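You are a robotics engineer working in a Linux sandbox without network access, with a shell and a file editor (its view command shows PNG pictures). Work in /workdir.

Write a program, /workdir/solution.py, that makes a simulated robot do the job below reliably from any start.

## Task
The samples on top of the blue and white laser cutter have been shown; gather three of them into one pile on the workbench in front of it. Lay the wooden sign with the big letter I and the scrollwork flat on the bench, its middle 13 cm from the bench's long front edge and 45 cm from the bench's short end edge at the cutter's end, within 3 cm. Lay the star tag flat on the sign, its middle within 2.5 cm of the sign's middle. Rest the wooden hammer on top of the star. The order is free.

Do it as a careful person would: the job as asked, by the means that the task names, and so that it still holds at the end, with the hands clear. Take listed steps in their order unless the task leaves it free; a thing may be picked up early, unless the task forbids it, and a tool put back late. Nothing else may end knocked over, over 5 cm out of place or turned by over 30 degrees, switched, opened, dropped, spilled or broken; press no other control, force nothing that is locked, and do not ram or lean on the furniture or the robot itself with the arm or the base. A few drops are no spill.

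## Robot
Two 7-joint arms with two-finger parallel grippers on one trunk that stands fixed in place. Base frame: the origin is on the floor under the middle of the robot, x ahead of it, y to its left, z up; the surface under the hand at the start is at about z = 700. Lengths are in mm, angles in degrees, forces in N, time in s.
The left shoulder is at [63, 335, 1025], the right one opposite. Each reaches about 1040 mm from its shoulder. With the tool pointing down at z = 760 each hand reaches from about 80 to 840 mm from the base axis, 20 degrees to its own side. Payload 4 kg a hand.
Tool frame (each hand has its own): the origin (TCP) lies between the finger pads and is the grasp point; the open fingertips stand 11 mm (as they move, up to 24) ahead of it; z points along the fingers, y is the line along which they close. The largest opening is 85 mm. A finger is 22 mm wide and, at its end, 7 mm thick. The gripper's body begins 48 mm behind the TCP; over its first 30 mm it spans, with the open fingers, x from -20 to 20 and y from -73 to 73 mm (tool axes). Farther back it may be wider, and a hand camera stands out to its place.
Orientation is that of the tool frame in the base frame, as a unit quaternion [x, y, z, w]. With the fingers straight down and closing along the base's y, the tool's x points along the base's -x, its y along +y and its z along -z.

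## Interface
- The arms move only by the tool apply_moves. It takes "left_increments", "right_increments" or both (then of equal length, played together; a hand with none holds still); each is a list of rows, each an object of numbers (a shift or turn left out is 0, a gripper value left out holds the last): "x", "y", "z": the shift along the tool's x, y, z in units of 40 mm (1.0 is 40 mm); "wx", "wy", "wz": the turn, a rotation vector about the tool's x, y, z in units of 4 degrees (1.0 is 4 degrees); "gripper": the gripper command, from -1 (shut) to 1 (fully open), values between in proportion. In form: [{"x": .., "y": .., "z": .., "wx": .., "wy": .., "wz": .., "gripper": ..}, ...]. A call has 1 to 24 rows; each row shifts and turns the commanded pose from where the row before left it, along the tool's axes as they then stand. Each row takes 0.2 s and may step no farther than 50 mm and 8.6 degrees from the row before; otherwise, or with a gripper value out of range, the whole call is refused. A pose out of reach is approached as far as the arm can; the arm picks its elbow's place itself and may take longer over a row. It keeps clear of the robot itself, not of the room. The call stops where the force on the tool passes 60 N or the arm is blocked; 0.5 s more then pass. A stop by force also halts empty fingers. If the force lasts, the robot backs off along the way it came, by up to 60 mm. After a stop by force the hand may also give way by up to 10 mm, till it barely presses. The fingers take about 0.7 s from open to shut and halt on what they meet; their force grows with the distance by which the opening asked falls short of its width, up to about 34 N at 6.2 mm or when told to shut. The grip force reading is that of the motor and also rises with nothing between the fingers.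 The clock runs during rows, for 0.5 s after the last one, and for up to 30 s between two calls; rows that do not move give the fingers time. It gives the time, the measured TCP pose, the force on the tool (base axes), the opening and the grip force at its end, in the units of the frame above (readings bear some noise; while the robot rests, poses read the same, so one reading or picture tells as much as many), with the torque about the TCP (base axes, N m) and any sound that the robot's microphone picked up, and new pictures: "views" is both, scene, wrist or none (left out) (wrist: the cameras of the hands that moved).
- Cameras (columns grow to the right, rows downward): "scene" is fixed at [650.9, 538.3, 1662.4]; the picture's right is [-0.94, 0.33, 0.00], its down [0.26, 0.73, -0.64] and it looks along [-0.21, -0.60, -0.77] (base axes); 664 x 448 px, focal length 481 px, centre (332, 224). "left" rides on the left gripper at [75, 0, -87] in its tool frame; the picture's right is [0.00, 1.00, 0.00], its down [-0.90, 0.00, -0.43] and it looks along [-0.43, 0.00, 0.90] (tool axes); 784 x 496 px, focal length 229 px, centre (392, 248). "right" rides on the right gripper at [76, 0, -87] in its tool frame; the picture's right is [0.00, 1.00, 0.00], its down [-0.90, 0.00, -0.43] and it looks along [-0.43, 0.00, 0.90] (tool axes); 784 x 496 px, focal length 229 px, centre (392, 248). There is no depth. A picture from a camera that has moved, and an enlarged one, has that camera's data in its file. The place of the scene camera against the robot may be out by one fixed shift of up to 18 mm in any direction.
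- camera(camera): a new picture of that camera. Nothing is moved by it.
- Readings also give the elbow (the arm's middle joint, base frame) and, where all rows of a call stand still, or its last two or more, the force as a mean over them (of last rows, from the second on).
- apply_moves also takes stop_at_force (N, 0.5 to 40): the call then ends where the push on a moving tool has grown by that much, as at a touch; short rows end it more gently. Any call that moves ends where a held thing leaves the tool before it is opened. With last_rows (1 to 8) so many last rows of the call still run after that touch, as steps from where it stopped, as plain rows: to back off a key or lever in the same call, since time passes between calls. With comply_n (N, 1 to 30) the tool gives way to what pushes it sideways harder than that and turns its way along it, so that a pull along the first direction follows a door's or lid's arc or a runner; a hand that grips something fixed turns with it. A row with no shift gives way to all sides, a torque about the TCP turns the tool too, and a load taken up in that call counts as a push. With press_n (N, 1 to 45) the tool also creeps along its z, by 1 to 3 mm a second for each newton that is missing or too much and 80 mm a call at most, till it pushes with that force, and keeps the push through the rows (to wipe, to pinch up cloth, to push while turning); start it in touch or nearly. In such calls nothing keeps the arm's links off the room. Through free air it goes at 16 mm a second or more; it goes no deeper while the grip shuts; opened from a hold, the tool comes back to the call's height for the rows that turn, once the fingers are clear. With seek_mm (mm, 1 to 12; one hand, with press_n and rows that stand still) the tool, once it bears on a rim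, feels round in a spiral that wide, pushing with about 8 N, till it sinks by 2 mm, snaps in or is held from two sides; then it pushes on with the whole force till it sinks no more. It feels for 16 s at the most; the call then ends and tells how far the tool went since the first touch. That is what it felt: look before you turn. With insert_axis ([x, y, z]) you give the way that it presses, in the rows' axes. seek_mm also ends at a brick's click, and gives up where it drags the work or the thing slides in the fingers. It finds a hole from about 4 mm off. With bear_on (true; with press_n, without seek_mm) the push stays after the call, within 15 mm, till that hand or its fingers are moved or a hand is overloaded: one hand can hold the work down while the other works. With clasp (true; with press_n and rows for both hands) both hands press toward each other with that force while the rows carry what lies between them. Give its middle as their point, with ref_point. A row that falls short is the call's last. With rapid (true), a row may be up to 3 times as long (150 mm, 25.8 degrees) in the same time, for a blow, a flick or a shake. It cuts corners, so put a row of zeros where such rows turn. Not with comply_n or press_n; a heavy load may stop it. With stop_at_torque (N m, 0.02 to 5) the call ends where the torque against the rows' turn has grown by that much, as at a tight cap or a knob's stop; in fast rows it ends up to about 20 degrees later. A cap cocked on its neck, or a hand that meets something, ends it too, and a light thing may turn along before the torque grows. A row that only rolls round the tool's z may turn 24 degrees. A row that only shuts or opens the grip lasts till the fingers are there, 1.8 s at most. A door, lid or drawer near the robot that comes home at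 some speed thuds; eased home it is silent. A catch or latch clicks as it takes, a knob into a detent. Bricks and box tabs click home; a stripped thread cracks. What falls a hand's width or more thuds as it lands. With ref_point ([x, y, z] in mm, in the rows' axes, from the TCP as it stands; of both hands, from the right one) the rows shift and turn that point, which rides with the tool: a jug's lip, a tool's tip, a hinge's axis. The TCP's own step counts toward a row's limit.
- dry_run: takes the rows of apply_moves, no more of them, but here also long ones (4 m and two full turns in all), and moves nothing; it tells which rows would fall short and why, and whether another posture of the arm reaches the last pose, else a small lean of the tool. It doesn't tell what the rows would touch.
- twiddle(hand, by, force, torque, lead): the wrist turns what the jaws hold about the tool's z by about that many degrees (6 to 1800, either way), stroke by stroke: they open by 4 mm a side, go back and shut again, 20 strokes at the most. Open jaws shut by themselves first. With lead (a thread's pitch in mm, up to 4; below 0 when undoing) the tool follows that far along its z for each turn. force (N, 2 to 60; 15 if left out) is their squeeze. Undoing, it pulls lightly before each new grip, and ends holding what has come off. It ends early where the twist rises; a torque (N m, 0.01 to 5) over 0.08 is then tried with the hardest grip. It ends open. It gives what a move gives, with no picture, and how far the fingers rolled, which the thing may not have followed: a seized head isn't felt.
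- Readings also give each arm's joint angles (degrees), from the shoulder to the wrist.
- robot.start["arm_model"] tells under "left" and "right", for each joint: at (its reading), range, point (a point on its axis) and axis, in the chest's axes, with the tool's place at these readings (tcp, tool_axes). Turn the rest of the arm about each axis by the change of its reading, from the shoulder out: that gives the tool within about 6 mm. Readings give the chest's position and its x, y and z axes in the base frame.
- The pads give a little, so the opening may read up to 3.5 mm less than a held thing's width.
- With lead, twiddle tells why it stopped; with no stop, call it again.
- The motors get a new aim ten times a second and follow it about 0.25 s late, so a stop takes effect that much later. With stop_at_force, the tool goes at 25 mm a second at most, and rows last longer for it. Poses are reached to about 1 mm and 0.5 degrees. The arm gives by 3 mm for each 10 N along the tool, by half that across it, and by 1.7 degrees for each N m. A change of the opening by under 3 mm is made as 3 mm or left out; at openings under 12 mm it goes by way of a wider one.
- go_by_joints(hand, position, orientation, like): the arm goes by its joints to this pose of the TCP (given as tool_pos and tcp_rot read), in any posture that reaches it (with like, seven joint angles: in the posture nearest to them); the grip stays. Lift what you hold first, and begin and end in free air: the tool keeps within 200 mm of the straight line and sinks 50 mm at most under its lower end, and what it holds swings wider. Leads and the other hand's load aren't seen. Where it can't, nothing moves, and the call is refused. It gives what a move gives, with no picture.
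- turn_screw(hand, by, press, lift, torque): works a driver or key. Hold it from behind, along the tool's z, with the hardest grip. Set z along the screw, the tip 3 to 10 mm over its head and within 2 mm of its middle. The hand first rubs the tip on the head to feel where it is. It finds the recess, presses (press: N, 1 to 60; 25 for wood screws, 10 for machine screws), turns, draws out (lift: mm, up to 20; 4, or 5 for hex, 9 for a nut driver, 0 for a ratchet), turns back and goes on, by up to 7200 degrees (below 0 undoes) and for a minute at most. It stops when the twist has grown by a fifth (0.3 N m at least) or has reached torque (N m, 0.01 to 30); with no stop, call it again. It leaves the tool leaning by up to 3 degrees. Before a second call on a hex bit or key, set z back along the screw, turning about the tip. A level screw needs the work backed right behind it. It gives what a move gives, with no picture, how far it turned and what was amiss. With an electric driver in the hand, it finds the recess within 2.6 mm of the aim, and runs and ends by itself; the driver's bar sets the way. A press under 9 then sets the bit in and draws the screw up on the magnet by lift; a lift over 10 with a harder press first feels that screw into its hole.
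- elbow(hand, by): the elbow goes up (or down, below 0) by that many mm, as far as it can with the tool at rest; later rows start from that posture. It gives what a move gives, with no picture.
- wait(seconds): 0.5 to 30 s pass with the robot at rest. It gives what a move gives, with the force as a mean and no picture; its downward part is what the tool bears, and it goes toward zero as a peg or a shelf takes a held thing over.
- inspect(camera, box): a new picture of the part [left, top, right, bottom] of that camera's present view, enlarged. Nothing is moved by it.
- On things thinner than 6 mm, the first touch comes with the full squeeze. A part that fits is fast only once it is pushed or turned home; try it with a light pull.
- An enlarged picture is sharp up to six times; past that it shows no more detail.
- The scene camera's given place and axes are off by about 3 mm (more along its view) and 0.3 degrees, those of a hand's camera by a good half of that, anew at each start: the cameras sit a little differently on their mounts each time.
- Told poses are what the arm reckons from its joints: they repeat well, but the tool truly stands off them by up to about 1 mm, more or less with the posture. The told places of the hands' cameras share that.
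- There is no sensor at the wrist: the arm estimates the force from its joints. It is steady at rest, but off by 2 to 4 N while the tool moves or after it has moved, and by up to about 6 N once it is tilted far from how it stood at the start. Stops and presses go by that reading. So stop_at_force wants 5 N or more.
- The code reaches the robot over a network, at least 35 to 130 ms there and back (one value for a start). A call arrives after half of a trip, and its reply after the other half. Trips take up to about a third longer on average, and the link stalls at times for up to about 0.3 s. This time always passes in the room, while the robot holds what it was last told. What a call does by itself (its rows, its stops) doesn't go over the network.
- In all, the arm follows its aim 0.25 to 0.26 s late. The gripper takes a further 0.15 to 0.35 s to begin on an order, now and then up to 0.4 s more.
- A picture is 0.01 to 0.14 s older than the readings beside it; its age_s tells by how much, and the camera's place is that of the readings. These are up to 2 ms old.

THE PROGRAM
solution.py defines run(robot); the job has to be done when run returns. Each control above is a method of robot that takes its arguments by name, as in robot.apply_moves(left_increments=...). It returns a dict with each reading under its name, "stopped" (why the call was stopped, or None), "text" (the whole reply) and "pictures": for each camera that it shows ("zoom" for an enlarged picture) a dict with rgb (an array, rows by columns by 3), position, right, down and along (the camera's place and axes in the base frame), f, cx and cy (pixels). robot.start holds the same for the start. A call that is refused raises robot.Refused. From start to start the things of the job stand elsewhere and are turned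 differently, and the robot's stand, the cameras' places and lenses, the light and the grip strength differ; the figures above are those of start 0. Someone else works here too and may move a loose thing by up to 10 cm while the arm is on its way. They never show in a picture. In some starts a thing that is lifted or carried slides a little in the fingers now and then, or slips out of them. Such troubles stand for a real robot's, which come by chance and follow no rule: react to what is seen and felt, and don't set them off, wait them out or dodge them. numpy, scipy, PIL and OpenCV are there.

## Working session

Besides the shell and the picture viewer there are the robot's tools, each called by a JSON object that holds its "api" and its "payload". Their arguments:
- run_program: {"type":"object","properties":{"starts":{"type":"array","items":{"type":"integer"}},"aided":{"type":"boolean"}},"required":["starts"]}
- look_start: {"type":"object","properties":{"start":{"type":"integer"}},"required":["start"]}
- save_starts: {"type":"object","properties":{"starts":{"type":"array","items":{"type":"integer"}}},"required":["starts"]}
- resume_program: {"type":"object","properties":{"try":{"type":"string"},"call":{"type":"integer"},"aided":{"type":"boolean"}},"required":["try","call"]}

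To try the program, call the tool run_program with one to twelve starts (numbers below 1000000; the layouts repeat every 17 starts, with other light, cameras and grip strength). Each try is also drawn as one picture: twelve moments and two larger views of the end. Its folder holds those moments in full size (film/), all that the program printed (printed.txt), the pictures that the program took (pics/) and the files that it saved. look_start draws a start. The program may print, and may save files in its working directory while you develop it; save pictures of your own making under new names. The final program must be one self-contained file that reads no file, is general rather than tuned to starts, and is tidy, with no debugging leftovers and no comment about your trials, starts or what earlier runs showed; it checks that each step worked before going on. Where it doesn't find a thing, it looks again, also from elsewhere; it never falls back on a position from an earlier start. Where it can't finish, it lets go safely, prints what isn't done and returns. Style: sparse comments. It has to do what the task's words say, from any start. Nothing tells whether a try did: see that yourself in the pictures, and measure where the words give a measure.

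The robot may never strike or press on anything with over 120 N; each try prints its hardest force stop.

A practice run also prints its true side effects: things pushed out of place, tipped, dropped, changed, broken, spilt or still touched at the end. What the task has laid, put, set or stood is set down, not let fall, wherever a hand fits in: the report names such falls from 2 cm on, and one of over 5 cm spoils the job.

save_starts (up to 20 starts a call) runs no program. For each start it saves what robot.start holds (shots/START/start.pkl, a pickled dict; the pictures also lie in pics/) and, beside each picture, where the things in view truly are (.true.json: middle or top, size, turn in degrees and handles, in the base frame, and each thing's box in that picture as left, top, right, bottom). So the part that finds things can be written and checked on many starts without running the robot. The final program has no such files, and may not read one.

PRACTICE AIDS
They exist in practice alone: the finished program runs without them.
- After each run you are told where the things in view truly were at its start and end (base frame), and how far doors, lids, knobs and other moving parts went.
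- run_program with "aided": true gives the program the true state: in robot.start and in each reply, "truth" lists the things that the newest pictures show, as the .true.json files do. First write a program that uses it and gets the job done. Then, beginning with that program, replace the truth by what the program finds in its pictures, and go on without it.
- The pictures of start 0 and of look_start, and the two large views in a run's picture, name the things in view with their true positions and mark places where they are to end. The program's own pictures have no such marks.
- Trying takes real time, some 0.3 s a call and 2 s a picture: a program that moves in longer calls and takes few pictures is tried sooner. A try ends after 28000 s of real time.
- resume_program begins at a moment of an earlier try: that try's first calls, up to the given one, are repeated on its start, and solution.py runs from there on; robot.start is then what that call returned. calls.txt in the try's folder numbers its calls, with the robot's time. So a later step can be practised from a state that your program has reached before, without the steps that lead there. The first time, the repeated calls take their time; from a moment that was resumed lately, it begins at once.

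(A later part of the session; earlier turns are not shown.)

```bash
cd /workdir && grep -v -e options -e 'search.*None' runs/041_start12/events.txt | head -36 | cut -c1-170; grep -h measure_room runs/*/events.txt | awk '{print $5}' | sort -n | uniq -c | tr '\n' ' '; python3 - <<'E'
import cv2,numpy as np
cv2.imwrite('view/x.png',np.vstack([np.hstack([cv2.imread(f'runs/{d}/pics/{n}_left.png') for n in ('007','011')]) for d in ('038_start12','041_start12')]))
E
```

```text
  1   6.8 swing_to_rest right q [-23.  27.   4.  65.  -2.  88.  27.]
  2  13.9 swing_to_rest left q [-24.  27.   3.  65.  -1.  88.  27.]
  5  19.6 look [687. 226. 950.] left yaw 0 lean 10
  8  23.1 look [685. -34. 950.] left yaw -0 lean 20
  8  23.1 measure_room top 959.0 goal [311.7  90.7 709. ] front 341 bare 231 mounts [array([0.5, 0.4, 1.4]), array([ 1.1, -0.1,  2.7])]
  8  23.1 search hammer: hammer [749.8 280.4 974.9] yaw -13.8 f1 q 0.83/0.77 T [752.0, 285.0, 959.0] -13.0 0
  8  23.1 search star: star [ 592.6 -213.6  961.8] yaw 66.2 f1 q 0.70/1.00 T [601.0, -224.0, 951.0] -90.0 0
  8  23.1 search sign: sign [653.1  91.8 961. ] yaw -0.5 f1 q 0.56/1.00 T [656.0, 87.0, 951.0] -90.0 0
  8  23.1 search sign: sign [654.5  84.5 960.5] yaw -0.6 f1 q 0.57/1.00 T [656.0, 87.0, 951.0] -90.0 0
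  9  23.1 plan sign left turn 0 lean 15 roll 0 pickyaw -1 placeyaw -36 target [ 309.9 -139.3  712. ] by -155
 12  33.6 recognise sign [655.9  87.8 957.9] yaw -0.4 f1 q 0.38/0.80 T [656.0, 87.0, 951.0] -90.0 0 d [ 1.4  3.3 -2.6]
 19  44.5 pick True p [706.9  87.7 976.8] w 27.6 g 35.4 F [ 0.4 -1.4  3.6] off [ 0.3 -0.6 -2.9]
 23  56.2 carry True p [ 350.4 -167.5  745.6] w 26.0 g 21.4 F [-0.2 -1.7  0.4]
 26  61.0 put_down True p [ 350.8 -168.5  727.4] w 26.0 g 20.9 F [-0.1 -0.3 -0.4] off [-0.6 -0.  -6.5]
 32  69.3 look [ 310. -139.  709.] left yaw -90 lean 10
 32  69.3 recognise sign [ 304.7 -135.   711.9] yaw -33.0 f-1 q 0.43/1.00 T [304.0, -138.0, 701.0] -123.0 0 d [-5.2  4.3 -0.1]
 32  69.3 plan None
 40  85.6 push [(array([ 322., -146.,  712.]), array([70.,  0.,  0.]), 0.8), (array([ 322., -146.,  712.]), array([ 61., -35.,   0.]), 0.8)] left yaw -60 lean -0 p [ 390.
 43  93.3 swing_to_rest left q [-25.  27.   1.  65.  -0.  88.  25.]
 46  99.7 look [ 305. -135.  709.] left yaw -90 lean 10
 46  99.7 search sign: sign [ 351.5 -137.   711.9] yaw -31.3 f-1 q 0.49/1.00 T [353.0, -140.0, 701.0] -121.0 0
 47  99.7 plan sign left turn 0 lean 15 roll 0 pickyaw -31 placeyaw 60 target [311.7  90.7 712. ] by 0
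 50 106.7 recognise None sign
 53 110.9 look [ 352. -137.  709.] left yaw -75 lean 10
 53 110.9 search sign: sign [ 352.7 -136.9  711.9] yaw -31.3 f-1 q 0.49/1.00 T [353.0, -140.0, 701.0] -121.0 0
 54 110.9 plan sign left turn 0 lean 15 roll 0 pickyaw -31 placeyaw 60 target [311.7  90.7 712. ] by 0
 57 117.2 recognise None sign
 60 121.0 look [ 353. -137.  709.] left yaw -60 lean 10
 60 121.0 search sign: sign [ 352.1 -137.4  711.9] yaw -31.2 f-1 q 0.49/1.00 T [353.0, -140.0, 701.0] -121.0 0
 61 121.0 plan sign left turn 0 lean 15 roll 0 pickyaw -31 placeyaw 60 target [311.7  90.7 712. ] by 0
 64 126.9 recognise None sign
 67 130.7 look [ 352. -137.  709.] left yaw -60 lean 10
 67 130.7 search sign: sign [ 352.  -137.8  711.9] yaw -31.3 f-1 q 0.47/1.00 T [353.0, -140.0, 701.0] -121.0 0
 68 130.7 plan sign left turn 0 lean 15 roll 0 pickyaw -31 placeyaw 60 target [311.7  90.7 712. ] by 0
 71 136.6 recognise None sign
 74 140.4 look [ 352. -138.  709.] left yaw -60 lean 10
      1 947.0       1 948.0       9 949.0      18 950.0      21 951.0      11 952.0       8 953.0       1 954.0       6 955.0       1 956.0       1 957.0       1 959.0 
```

View /workdir/view/x.png

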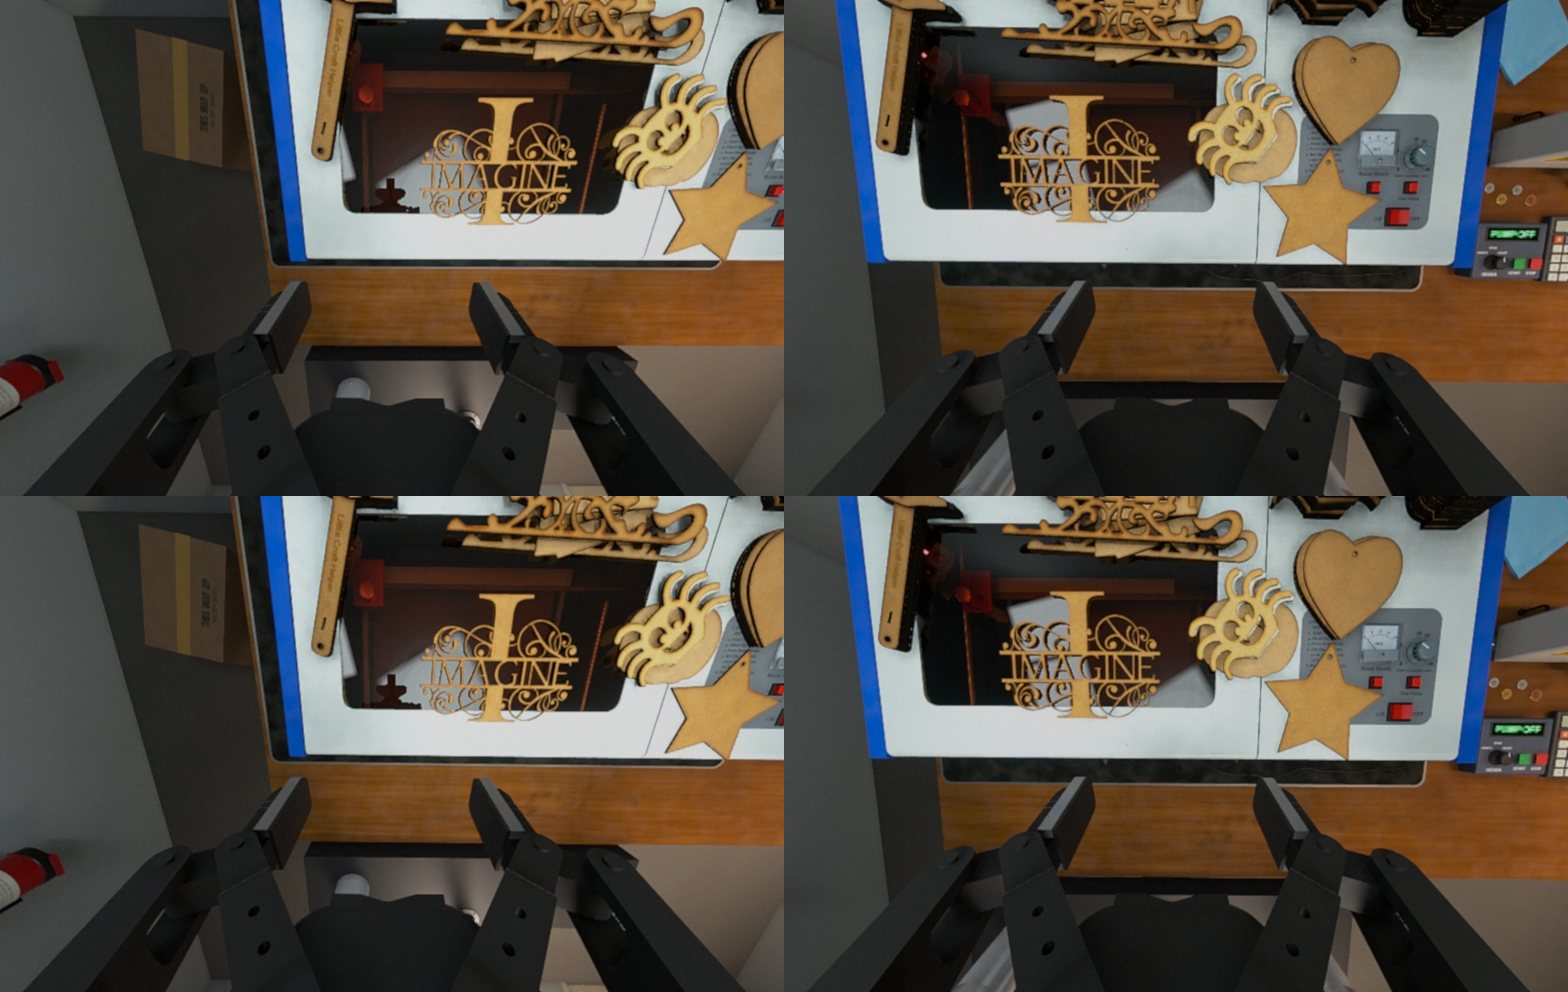

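```bash
cd /workdir && md5sum solution.py dev/final_v3.py && wc -l dev/see.py dev/act.py && cat dev/see.py
```

```text
75a3918a00d1a0a5337fe8949e4217a5  solution.py
75a3918a00d1a0a5337fe8949e4217a5  dev/final_v3.py
  459 dev/see.py
  814 dev/act.py
 1273 total
"""Pile the monogram sign, the star tag and the wooden hammer on the bench before the laser cutter.

Lengths are in mm and angles in degrees, in the robot's base frame.
"""
from collections import Counter
from contextlib import suppress
from dataclasses import dataclass, replace
from functools import cached_property, partial
from itertools import product

import cv2
import numpy as np
from scipy import fft
from scipy.spatial.transform import Rotation

FROM_FRONT_EDGE, FROM_END_EDGE = 130.0, 450.0
NOMINAL_BENCH_Z = 700.0
CUTTER_HEIGHT = 250.0
HAMMER_HEAD_LENGTH = 93.0
UP = np.array([0.0, 0.0, 1.0])


class Unfinished(Exception):
    """The job cannot be carried on."""


def heading(angle):
    return np.array([np.cos(np.radians(angle)), np.sin(np.radians(angle)), 0.0])


def azimuth(vector):
    return np.degrees(np.arctan2(vector[1], vector[0]))


def about_z(angle):
    return np.column_stack([heading(angle), heading(angle + 90), UP])


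def wrap(angle, period=360):
    return (angle + period / 2) % period - period / 2


def apart(a, b):
    return float(np.hypot(a[0] - b[0], a[1] - b[1]))


def at_height(point, z):
    return np.array([point[0], point[1], z])


# ---------------------------------------------------------------- shapes

class Shape:
    """The top face of a flat thing: points on its rim with their normals, and points inside it."""

    SCALE, HALF = 4, 125

    def __init__(self, name, thickness, polygons, strokes=(), period=360, two_faced=True):
        self.name, self.thickness, self.period = name, thickness, period
        self.faces = (1, -1) if two_faced else (1,)
        mask = np.zeros((2 * self.HALF * self.SCALE,) * 2, np.uint8)
        for polygon in polygons:
            cv2.fillPoly(mask, [self.cells(np.reshape(polygon, (-1, 2)))], 1)
        off_broad = cv2.distanceTransform(1 - mask, cv2.DIST_L2, 3) / self.SCALE
        for width, *line in strokes:
            cv2.polylines(mask, [self.cells(np.reshape(line, (-1, 2)))], False, 1,
                          round(width * self.SCALE) - 1)
        contours = cv2.findContours(mask, cv2.RETR_LIST, cv2.CHAIN_APPROX_NONE)[0]
        rim = np.vstack([c[::2 * self.SCALE, 0] for c in contours if len(c) > 10 * self.SCALE])
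        slope_v, slope_u = np.gradient(cv2.GaussianBlur(mask.astype(np.float32), (0, 0), 2.5))
        normals = -np.dstack([slope_u, slope_v])[rim[:, 1], rim[:, 0]]
        normals /= np.linalg.norm(normals, axis=1, keepdims=True) + 1e-9
        core = np.argwhere(cv2.distanceTransform(mask, cv2.DIST_L2, 3) > 4 * self.SCALE)[::97, ::-1]
        self.rim, self.core = (np.pad(p / self.SCALE - self.HALF, ((0, 0), (0, 1))) for p in (rim, core))
        self.normals = np.pad(normals, ((0, 0), (0, 1)))
        self.broad = off_broad[rim[:, 1], rim[:, 0]] < 0.5
        self.gap = cv2.distanceTransform(1 - mask, cv2.DIST_L2, 3) / self.SCALE
        self.radius = np.linalg.norm(self.rim, axis=1).max()

    def cells(self, points):
        return np.round((points + self.HALF) * self.SCALE).astype(np.int32)

    def gap_to(self, points):
        cells = np.clip(self.cells(points[..., :2]), 0, len(self.gap) - 1)
        return self.gap[cells[..., 1], cells[..., 0]]


def make_sign():
    """Origin in the sign's middle, the first axis toward the top of the I."""
    half_stem = [(6, 10.5), (57, 10.5), (63, 11), (68, 14), (71.5, 20.5), (73.3, 32.5), (77, 32.5)]
    top = [(u, 1 + v) for u, v in half_stem] + [(u, 1 - v) for u, v in half_stem[::-1]]
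    foot = [(min(-u, -30), v) for u, v in top]
    bars = [[(u - 1.7, -100.5), (u + 1.7, -100.5), (u + 1.7, 100.5), (u - 1.7, 100.5)] for u in (4.1, -29.8)]
    letters = [
        (3.2, 2, 83.5, -28, 83.5), (2.4, -28, 74, 2, 71), (3, 2, 71, -27, 59), (2.3, -27, 59, 2, 46.5),
        (3.2, 2, 46.5, -28, 44.5), (2.3, -28, 35, 2, 23.5), (3.2, 2, 23.5, -28, 12), (2, -16, 30, -16, 16.5),
        (2.8, 1, -10, -2, -3, -8, 1, -13, 2, -18, 1, -24, -3, -27, -10), (2.6, -14, -23.3, -26, -23.3),
        (3.2, 2, -33.5, -28, -33.5), (2.2, 2, -42.8, -28, -42.8), (3.2, 2, -43, -27, -66),
        (2.2, 2, -66.3, -28, -66.3), (3.2, 2, -75.3, -28, -75.3), (2.2, -11.7, -76, -11.7, -88)]
    scrolls = [
        (1.7, 7, -31, 14, -24, 23.5, -21, 34.5, -21.5, 43.5, -27, 47.5, -35, 49.5, -44, 47.5, -55,
         41, -65, 31.5, -72, 21.5, -74, 12.5, -71),
        (2.3, 46, -33.5, 26.5, -48, 17.5, -57, 12, -69, 6, -80.5),
        (2.2, 26, -48, 25.5, -40, 21.5, -34, 15.5, -32.5, 10.5, -35, 9.5, -40),
        (2.8, 35, -62.5, 28.5, -60, 21.5, -60, 15.5, -63),
        (1.4, 13.5, -69, 23.5, -66.5, 31.5, -69, 35, -76, 32.5, -82.5, 26.5, -85.5, 21, -83.5),
        (1.4, 7, -86.5, 12.5, -83.5, 18.5, -84.5, 21, -89.5),
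        (1.8, 39, 11.5, 41.5, 18.5, 42.5, 25, 39.5, 34, 32.5, 41, 22.5, 45, 13.5, 44, 6, 38),
        (2.6, 21.5, 11.5, 24.5, 23.5, 33.5, 40, 39, 53, 40.5, 64, 38.5, 73, 32.5, 79.5, 24.5, 83,
         14.5, 82, 8, 75),
        (1.5, 23.5, 24, 20.5, 30, 13.5, 33, 7.5, 30),
        (2.3, 21.5, 77.5, 13.5, 73, 11.5, 65, 15.5, 58.5), (6, 17, 58, 24, 57.5),
        (8.2, 14.3, -41.8, 14.3, -41.8), (8.4, 14.6, -91.6, 14.6, -91.6), (4.8, 24.5, -78, 24.5, -78),
        (7.6, 11.4, 24.7, 11.4, 24.7), (7.6, 27.2, 68.5, 27.2, 68.5), (6.4, 12.9, 92.6, 12.9, 92.6)]
    mirrored = [(width, *(np.reshape(line, (-1, 2)) * (-1, 1) - (25.5, 0)).ravel())
                for width, *line in scrolls]
    return Shape("sign", 3, [top, foot, *bars], letters + scrolls + mirrored)


SIGN = make_sign()
STAR = Shape("star", 3, [[heading(36 * k)[:2] * (41.8 if k % 2 else 81.0) for k in range(10)]],
             period=72, two_faced=False)
HAMMER = Shape("hammer", 16, [
    [(66, -11.5), (-85, -11.5), (-91.5, -9), (-95, -3), (-95, 3), (-91.5, 9), (-85, 11.5), (66, 11.5)],
    [(71, 40.5), (78, 42.3), (86, 43), (93, 41.5), (93, 22), (95.7, 9), (96, 1), (93.3, -9), (87.3, -26),
     (80.7, -49.5), (74.5, -50.5), (70.5, -29), (67.5, -15), (65, -6), (65, 6), (67, 19)]])
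PILE = (SIGN, STAR, HAMMER)


@dataclass
class Sighting:
    """Where a thing's top face is; its axes are left-handed if it lies upside down."""
    shape: Shape
    middle: np.ndarray
    axes: np.ndarray
    quality: float = 0.0
    shown: float = 0.0
    view: "View" = None
    colour: np.ndarray = None

    @property
    def yaw(self):
        return azimuth(self.axes[:, 0])

    @property
    def face(self):
        return 1 if np.linalg.det(self.axes) > 0 else -1

    @property
    def base(self):
        return self.middle[2] - self.shape.thickness

    def place_of(self, local):
        return self.middle + np.asarray(local) @ self.axes.T

    def gap_to(self, points):
        return self.shape.gap_to((points - self.middle) @ self.axes)


# ---------------------------------------------------------------- pictures

# Half of the open gripper's outline in its own camera's picture, in pixels from the centre.
GRIPPER_OUTLINE = np.array([(0, 144), (58, 144), (86, 160), (96, 137), (88, 102), (68, 72), (68, 22),
                            (108, 22), (146, 72), (156, 90), (228, 100), (400, 242), (400, 260), (0, 260)])


class View:
    """A hand camera's picture, taken with open jaws."""

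    def __init__(self, picture, mount_error=(0, 0, 0)):
        self.rgb = np.asarray(picture["rgb"], np.float32)
        self.axes = np.column_stack([picture[key] for key in ("right", "down", "along")])
        self.eye = np.asarray(picture["position"], float) + self.axes @ mount_error
        self.f, self.centre = picture["f"], np.array([picture["cx"], picture["cy"]]) - 0.5
        self.clear = np.ones(self.rgb.shape[:2], np.float32)
        for side in (1, -1):
            outline = GRIPPER_OUTLINE * (side, 1) * self.f / 229 + self.centre
            cv2.fillPoly(self.clear, [outline.astype(np.int32)], 0)

    def project(self, points):
        local = (points - self.eye) @ self.axes
        return self.centre + self.f * local[..., :2] / np.maximum(local[..., 2:], 1)

    def sample(self, image, points):
        pixels = self.project(points).astype(np.float32)
        values = cv2.remap(image, pixels.reshape(len(pixels), -1, 2), None, cv2.INTER_LINEAR)
        return values.reshape(points.shape[:-1] + image.shape[2:])

    def colours(self, points):
        return self.sample(self.rgb, points)

    def shows(self, points):
        return self.sample(self.clear, points) > 0.99


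def plane_grid(low, high, z, step):
    x, y = np.meshgrid(np.arange(low[0], high[0], step), np.arange(low[1], high[1], step), indexing="ij")
    return np.dstack([x, y, np.full(x.shape, float(z))])


def wooden(colours):
    return (colours[..., 0] > 0.9 * colours[..., 1]) & (colours[..., 2] < 0.85 * colours[..., 0])


def edge_field(view, grid, step):
    """Directions of the edges near wood on a plane, as complex numbers of twice the angle and of size up to one."""
    colours = view.colours(grid)
    along_x, along_y = np.gradient(cv2.GaussianBlur(np.log(colours + 40), (0, 0), 0.7), step, axis=(0, 1))
    slope = along_x + 1j * along_y
    square, power = (slope ** 2).sum(2), (np.abs(slope) ** 2).sum(2)
    shown = cv2.erode(view.shows(grid).astype(np.uint8), np.ones((5, 5), np.uint8))
    near_wood = cv2.dilate((wooden(colours) & (colours[..., 0] > 40)).astype(np.uint8), np.ones((7, 7), np.uint8))
    field = square / (power + 0.06 ** 2) * shown * near_wood
    return cv2.GaussianBlur(field.real, (0, 0), 1.5 / step) + 1j * cv2.GaussianBlur(field.imag, (0, 0), 1.5 / step)


def rough_matches(view, shape, centre, z, reach, count=4):
    """The likeliest poses of a shape on the plane z, within reach of centre."""
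    step = 2.0
    span = np.broadcast_to(reach, 2) + shape.radius
    grid = plane_grid(centre[:2] - span, centre[:2] + span, z, step)
    size = [fft.next_fast_len(n) for n in grid.shape[:2]]
    spectrum = fft.fft2(edge_field(view, grid, step).astype(np.complex64), size)
    border = int(shape.radius / step)
    inner = np.s_[border:grid.shape[0] - border, border:grid.shape[1] - border]
    peaks = []
    for face in shape.faces:
        for yaw in range(0, shape.period, 3):
            axes = about_z(yaw) * (1, face, 1)
            cells = np.round(shape.rim @ axes.T / step).astype(int)
            kernel = np.zeros(size, np.complex64)
            np.add.at(kernel, (cells[:, 0], cells[:, 1]), (shape.normals @ axes.T @ (1, 1j, 0)) ** 2)
            score = fft.ifft2(spectrum * fft.fft2(kernel).conj()).real[inner] / len(cells)
            best = np.unravel_index(score.argmax(), score.shape)
            peaks.append(Sighting(shape, grid[inner][best], axes, float(score[best])))
    distinct = []
    for peak in sorted(peaks, key=lambda p: -p.quality):
        if len(distinct) < count and all(
                np.abs(peak.place_of((50, 50, 0)) - other.place_of((50, 50, 0))).max() > 12 for other in distinct):
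            distinct.append(peak)
    return distinct


def fit_rim(view, rim, normals, tangents, colour, slack, ranges):
    """Move a rim onto the edges where its colour ends.

    slack is how far it may be off: three shifts, three turns about its middle and an even swelling.
    Gives these seven and which points of the rim then lie on an edge.
    """
    pivot, slack = rim.mean(0), np.asarray(slack, float)

    def moved(x, offsets=0.0):
        points = rim + normals * (x[6] + offsets)
        return pivot + x[:3] + (points - pivot) @ Rotation.from_rotvec(x[3:6], degrees=True).as_matrix().T

    pixel = np.median((rim - view.eye) @ view.axes[:, 2]) / view.f
    across = (view.project(rim + tangents) - view.project(rim))[:, ::-1] * (1, -1)
    across *= pixel / np.linalg.norm(across, axis=1, keepdims=True)
    x = np.zeros(7)
    for reach in ranges:
        offsets = np.linspace(-reach, reach, 25)
        inside, outside = (
            np.linalg.norm(view.colours(moved(x, (offsets + side)[:, None, None])) - colour, axis=2)
            for side in (-0.8 * pixel, 0.8 * pixel))
        rise = outside - inside - 0.2 * inside
        best = (rise * (1 - 0.3 * (offsets[:, None] / reach) ** 2)).argmax(0)
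        on_edge = (rise.max(0) > 0.05 * np.linalg.norm(colour)) & (best > 0) & (best < len(offsets) - 1)
        edge = view.project(moved(x, offsets[best, None]))

        def misses(x):
            return ((view.project(moved(x)) - edge) * across).sum(1)

        for _ in range(3):
            miss = misses(x)
            jacobian = np.column_stack([(misses(x + 0.01 * d) - miss) / 0.01 for d in np.diag(slack)])
            weight = on_edge / (1 + (3 * miss / reach) ** 2) ** 2 * 60 / len(rim)
            weighted = jacobian.T * weight
            x = x - slack * np.linalg.solve(weighted @ jacobian + np.eye(7), weighted @ miss + x / slack)
    return x, on_edge & (np.abs(misses(x)) < 0.35 + 0.4 * pixel)


def refine(view, guess, covers=()):
    """Fit a rough pose to the picture, leaving out what the fingers and the covering things hide."""
    shape = guess.shape

    def uncovered(points):
        free = np.ones(len(points), bool)
        for cover in covers:
            free &= cover.gap_to(points) > 3 + 0.6 * cover.shape.thickness
        return free

    rim, core = guess.place_of(shape.rim), guess.place_of(shape.core)
    free = uncovered(rim)
    shown, core = free & view.shows(rim), core[view.shows(core)]
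    if shown.mean() < 0.15 or len(core) < 5:
        return replace(guess, quality=0.0)
    rim, normals, pivot = rim[shown], shape.normals[shown] @ guess.axes.T, rim[shown].mean(0)
    colour = np.median(view.colours(core), axis=0)
    x, on_edge = fit_rim(view, rim, normals, np.cross(UP, normals), colour,
                         (10, 10, 1.5, 1, 1, 5, 1), (4, 3, 2, 2, 2))
    turn = Rotation.from_rotvec(x[3:6], degrees=True).as_matrix()
    middle, core = (pivot + x[:3] + (points - pivot) @ turn.T for points in (guess.middle, core))
    face = view.colours(core)
    # Overexposure changes the tint, so then any light wood counts for the most part.
    glare = np.mean(wooden(face) & (face[:, 0] > 250)) > 0.1
    solid = np.where(like(face, colour) | ~uncovered(core), 1, 0.7 * (glare & wooden(face) & (face[:, 0] > 100))).mean()
    match = on_edge.mean()
    if guess.face < 0 and shape.broad[shown].sum() > 60:
        # On the back the thin strokes are scorched dark, so only the broad parts stand out.
        match = max(match, 0.8 * on_edge[shape.broad[shown]].mean())
    return Sighting(shape, middle, turn @ guess.axes, match * solid ** 3 * wooden(colour),
                    shown.sum() / free.sum(), view, colour)


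def like(colours, colour):
    """Which colours are this one, in light or in shade."""
    light = colours @ colour / (colour @ colour + 1)
    tint = np.linalg.norm(colours - light[..., None] * colour, axis=-1)
    return (light > 0.4) & (tint < 0.13 * np.linalg.norm(colours, axis=-1))


def detect(view, shape, centre, level, reach, covers=()):
    """The best fit of a thing that lies on the given level near centre."""
    guesses = rough_matches(view, shape, np.asarray(centre), level + shape.thickness, reach)
    return max((refine(view, guess, covers) for guess in guesses), key=lambda seen: seen.quality * seen.shown)


def mount_error(picture, tcp, axes):
    """How far a hand camera sits off its given place, in its own axes, judged by the open fingertips."""
    view = View(picture)
    tip = [(x, 42.6, 11.0, 0, 0, 1, 1, 0, 0) for x in np.linspace(-7, 7, 15)]
    flank = [(-11.0, 42.6, z, -1, 0, 0, 0, 0, 1) for z in np.linspace(-18, 6, 20)]
    model = np.array(tip + flank).reshape(-1, 3, 3)
    model = np.vstack([model, model * (1, -1, 1)]) @ axes.T
    pads = np.array([(x, y, z) for x in (-3, 0, 3) for y in (-42.6, 42.6) for z in (-10, -5, 0)])
    colour = np.median(view.colours(tcp + pads @ axes.T), axis=0)
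    fits = [fit_rim(view, tcp + model[:, 0] + view.axes[:, 0] * shift, model[:, 1], model[:, 2], colour,
                    (5, 5, 5, 0.01, 0.01, 0.01, 0.01), (8, 6, 4, 3, 2)) + (shift,) for shift in (0, -3, 3)]
    x, on_edge, shift = max(fits, key=lambda fit: fit[1].mean())
    return -(x[:3] @ view.axes + (shift, 0, 0)), on_edge.mean()


def surface_height(first, second, low, high, heights):
    """The height at which two views of the same flat region agree best."""
    def agreement(z):
        grid = plane_grid(low, high, z, 2.0)
        shown = first.shows(grid) & second.shows(grid)
        detail = []
        for view in (first, second):
            warmth = view.colours(grid) @ np.float32([1, 0, -1])
            detail.append((cv2.GaussianBlur(warmth, (0, 0), 1) - cv2.GaussianBlur(warmth, (0, 0), 5))[shown])
        return np.corrcoef(*detail)[0, 1]

    coarse = max(heights, key=agreement)
    return max(np.arange(coarse - 5, coarse + 5.1), key=agreement)


def fit_line(a, b):
    """Slope, offset and share of inliers of b against a."""
    pairs = np.random.default_rng(0).integers(len(a), size=(200, 2))
    pairs = pairs[np.abs(a[pairs[:, 0]] - a[pairs[:, 1]]) > 30]
    inliers = max((np.abs(np.polyval(np.polyfit(a[pair], b[pair], 1), a) - b) < 3 for pair in pairs),
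                  key=np.sum, default=np.zeros(len(a), bool))
    return (*np.polyfit(a[inliers], b[inliers], 1), inliers.mean()) if inliers.any() else (0, 0, 0)


def opened(mask, size):
    return cv2.morphologyEx(mask.astype(np.uint8), cv2.MORPH_OPEN, np.ones((size, size), np.uint8))


def largest(mask):
    _, labels, stats, _ = cv2.connectedComponentsWithStats(mask, connectivity=4)
    return labels == 1 + stats[1:, cv2.CC_STAT_AREA].argmax() if mask.any() else mask > 0


@dataclass
class Bench:
    corner: np.ndarray
    inward: np.ndarray
    along: np.ndarray
    cutter_front: float = 0.0
    bare_depth: float = 0.0

    def point(self, depth, length):
        return self.corner + depth * self.inward + length * self.along

    def coordinates(self, points):
        return (points - self.corner) @ self.inward, (points - self.corner) @ self.along


def measure_bench(view, z):
    """The bench's front corner at the cutter's end and the cutter's place, or None if not clearly seen."""
    step, fade = 2.0, 3.5  # the wood's colour fades out this far short of its edge
    grid = plane_grid(view.eye[:2] - (300, 800), view.eye[:2] + (450, 800), z, step)
    colours, shown = cv2.GaussianBlur(view.colours(grid), (0, 0), 0.8), view.shows(grid)
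    red, green, blue = np.moveaxis(colours + 5, 2, 0)
    warmth = (red - blue) / (red + blue)
    painted = opened(shown & (warmth < -0.45) & (blue > 1.2 * green) & (blue > 50), 7)
    warm = shown & (warmth > 0.3) & (red > 45)
    if painted.sum() < 2000 or warm.sum() < 2000:
        return None
    face = grid[largest(painted)]
    before = shown & (grid[..., 0] < face[:, 0].min() - 60)
    tone = np.percentile(warmth[before & warm], 60) if (before & warm).any() else 1
    wood = opened(before & (warmth > 0.7 * tone) & (red > 45), 3)
    if wood.sum() < 2000:
        return None
    wood = largest(wood)
    columns = np.flatnonzero(wood.sum(0) > 20)
    rows = np.flatnonzero(wood.sum(1) > 100)[5:]
    if len(columns) < 100 or len(rows) < 30:
        return None
    slope, offset, share = fit_line(grid[0, columns, 1], grid[wood[:, columns].argmax(0), columns, 0] - fade)
    corners = []
    for side in (1, -1):
        ends = (wood.shape[1] - 1 - wood[rows, ::-1].argmax(1)) if side > 0 else wood[rows].argmax(1)
        last = grid[rows, ends] + (0, side * fade, 0)
        beyond = last + (0, side * 25, 0)
        end_slope, end_offset, end_share = fit_line(last[:, 0], last[:, 1])
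        within = view.shows(beyond).mean() > 0.7 and np.abs(beyond[:, 1] - view.eye[1]).max() < 800
        if within and min(share, end_share) > 0.6 and abs(slope + end_slope) < 0.06:
            y = (end_offset + end_slope * offset) / (1 - slope * end_slope)
            corners.append((np.array([slope * y + offset, y, z]), side))
    if not corners:
        return None
    corner, side = min(corners, key=lambda c: apart(c[0], face.mean(0)))
    yaw = -np.degrees(np.arctan(slope))
    bench = Bench(corner, heading(yaw), heading(yaw - 90 * side))
    depth, length = bench.coordinates(grid[wood])
    near_goal = depth[np.abs(length - FROM_END_EDGE) < 200]
    return replace(bench, cutter_front=np.percentile(bench.coordinates(face)[0], 0.5) - 25,
                   bare_depth=np.percentile(near_goal, 99.5) if len(near_goal) else 0.0)


def dark_patch(view, bench):
    """The points of the largest dark patch on the bench's bare wood, or None if there is none of any size."""
    grid = plane_grid(view.eye - 300, view.eye + 300, bench.corner[2], 2.0)
    depth, length = bench.coordinates(grid)
    bare = view.shows(grid) & (depth > 5) & (depth < bench.bare_depth - 10) & (length > 5)
    if not bare.any():
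        return None
    red = view.colours(grid)[..., 0]
    patch = grid[largest(opened(bare & (red < 0.5 * np.median(red[bare])), 5))]
    return patch if len(patch) > 250 else None


def standing_hammer(view, bench):
    """The top of its head and a normal of its faces, if the view from above shows the hammer on its dark edge."""
    patch = dark_patch(view, bench)
    if patch is None:
        return None
    offsets = patch - patch.mean(0)
    lengthwise, normal, _ = np.linalg.svd(offsets, full_matrices=False)[2]
    position = offsets @ lengthwise
    if not 130 < np.ptp(position) < 290 or np.ptp(offsets @ normal) > 70:
        return None
    # The head is nearer to the camera, so its end looks the wider.
    head = max(patch[position > position.max() - 40], patch[position < position.min() + 40], key=len).mean(0)
    return head + (view.eye - head) * HAMMER_HEAD_LENGTH / (view.eye[2] - head[2]), normal
```

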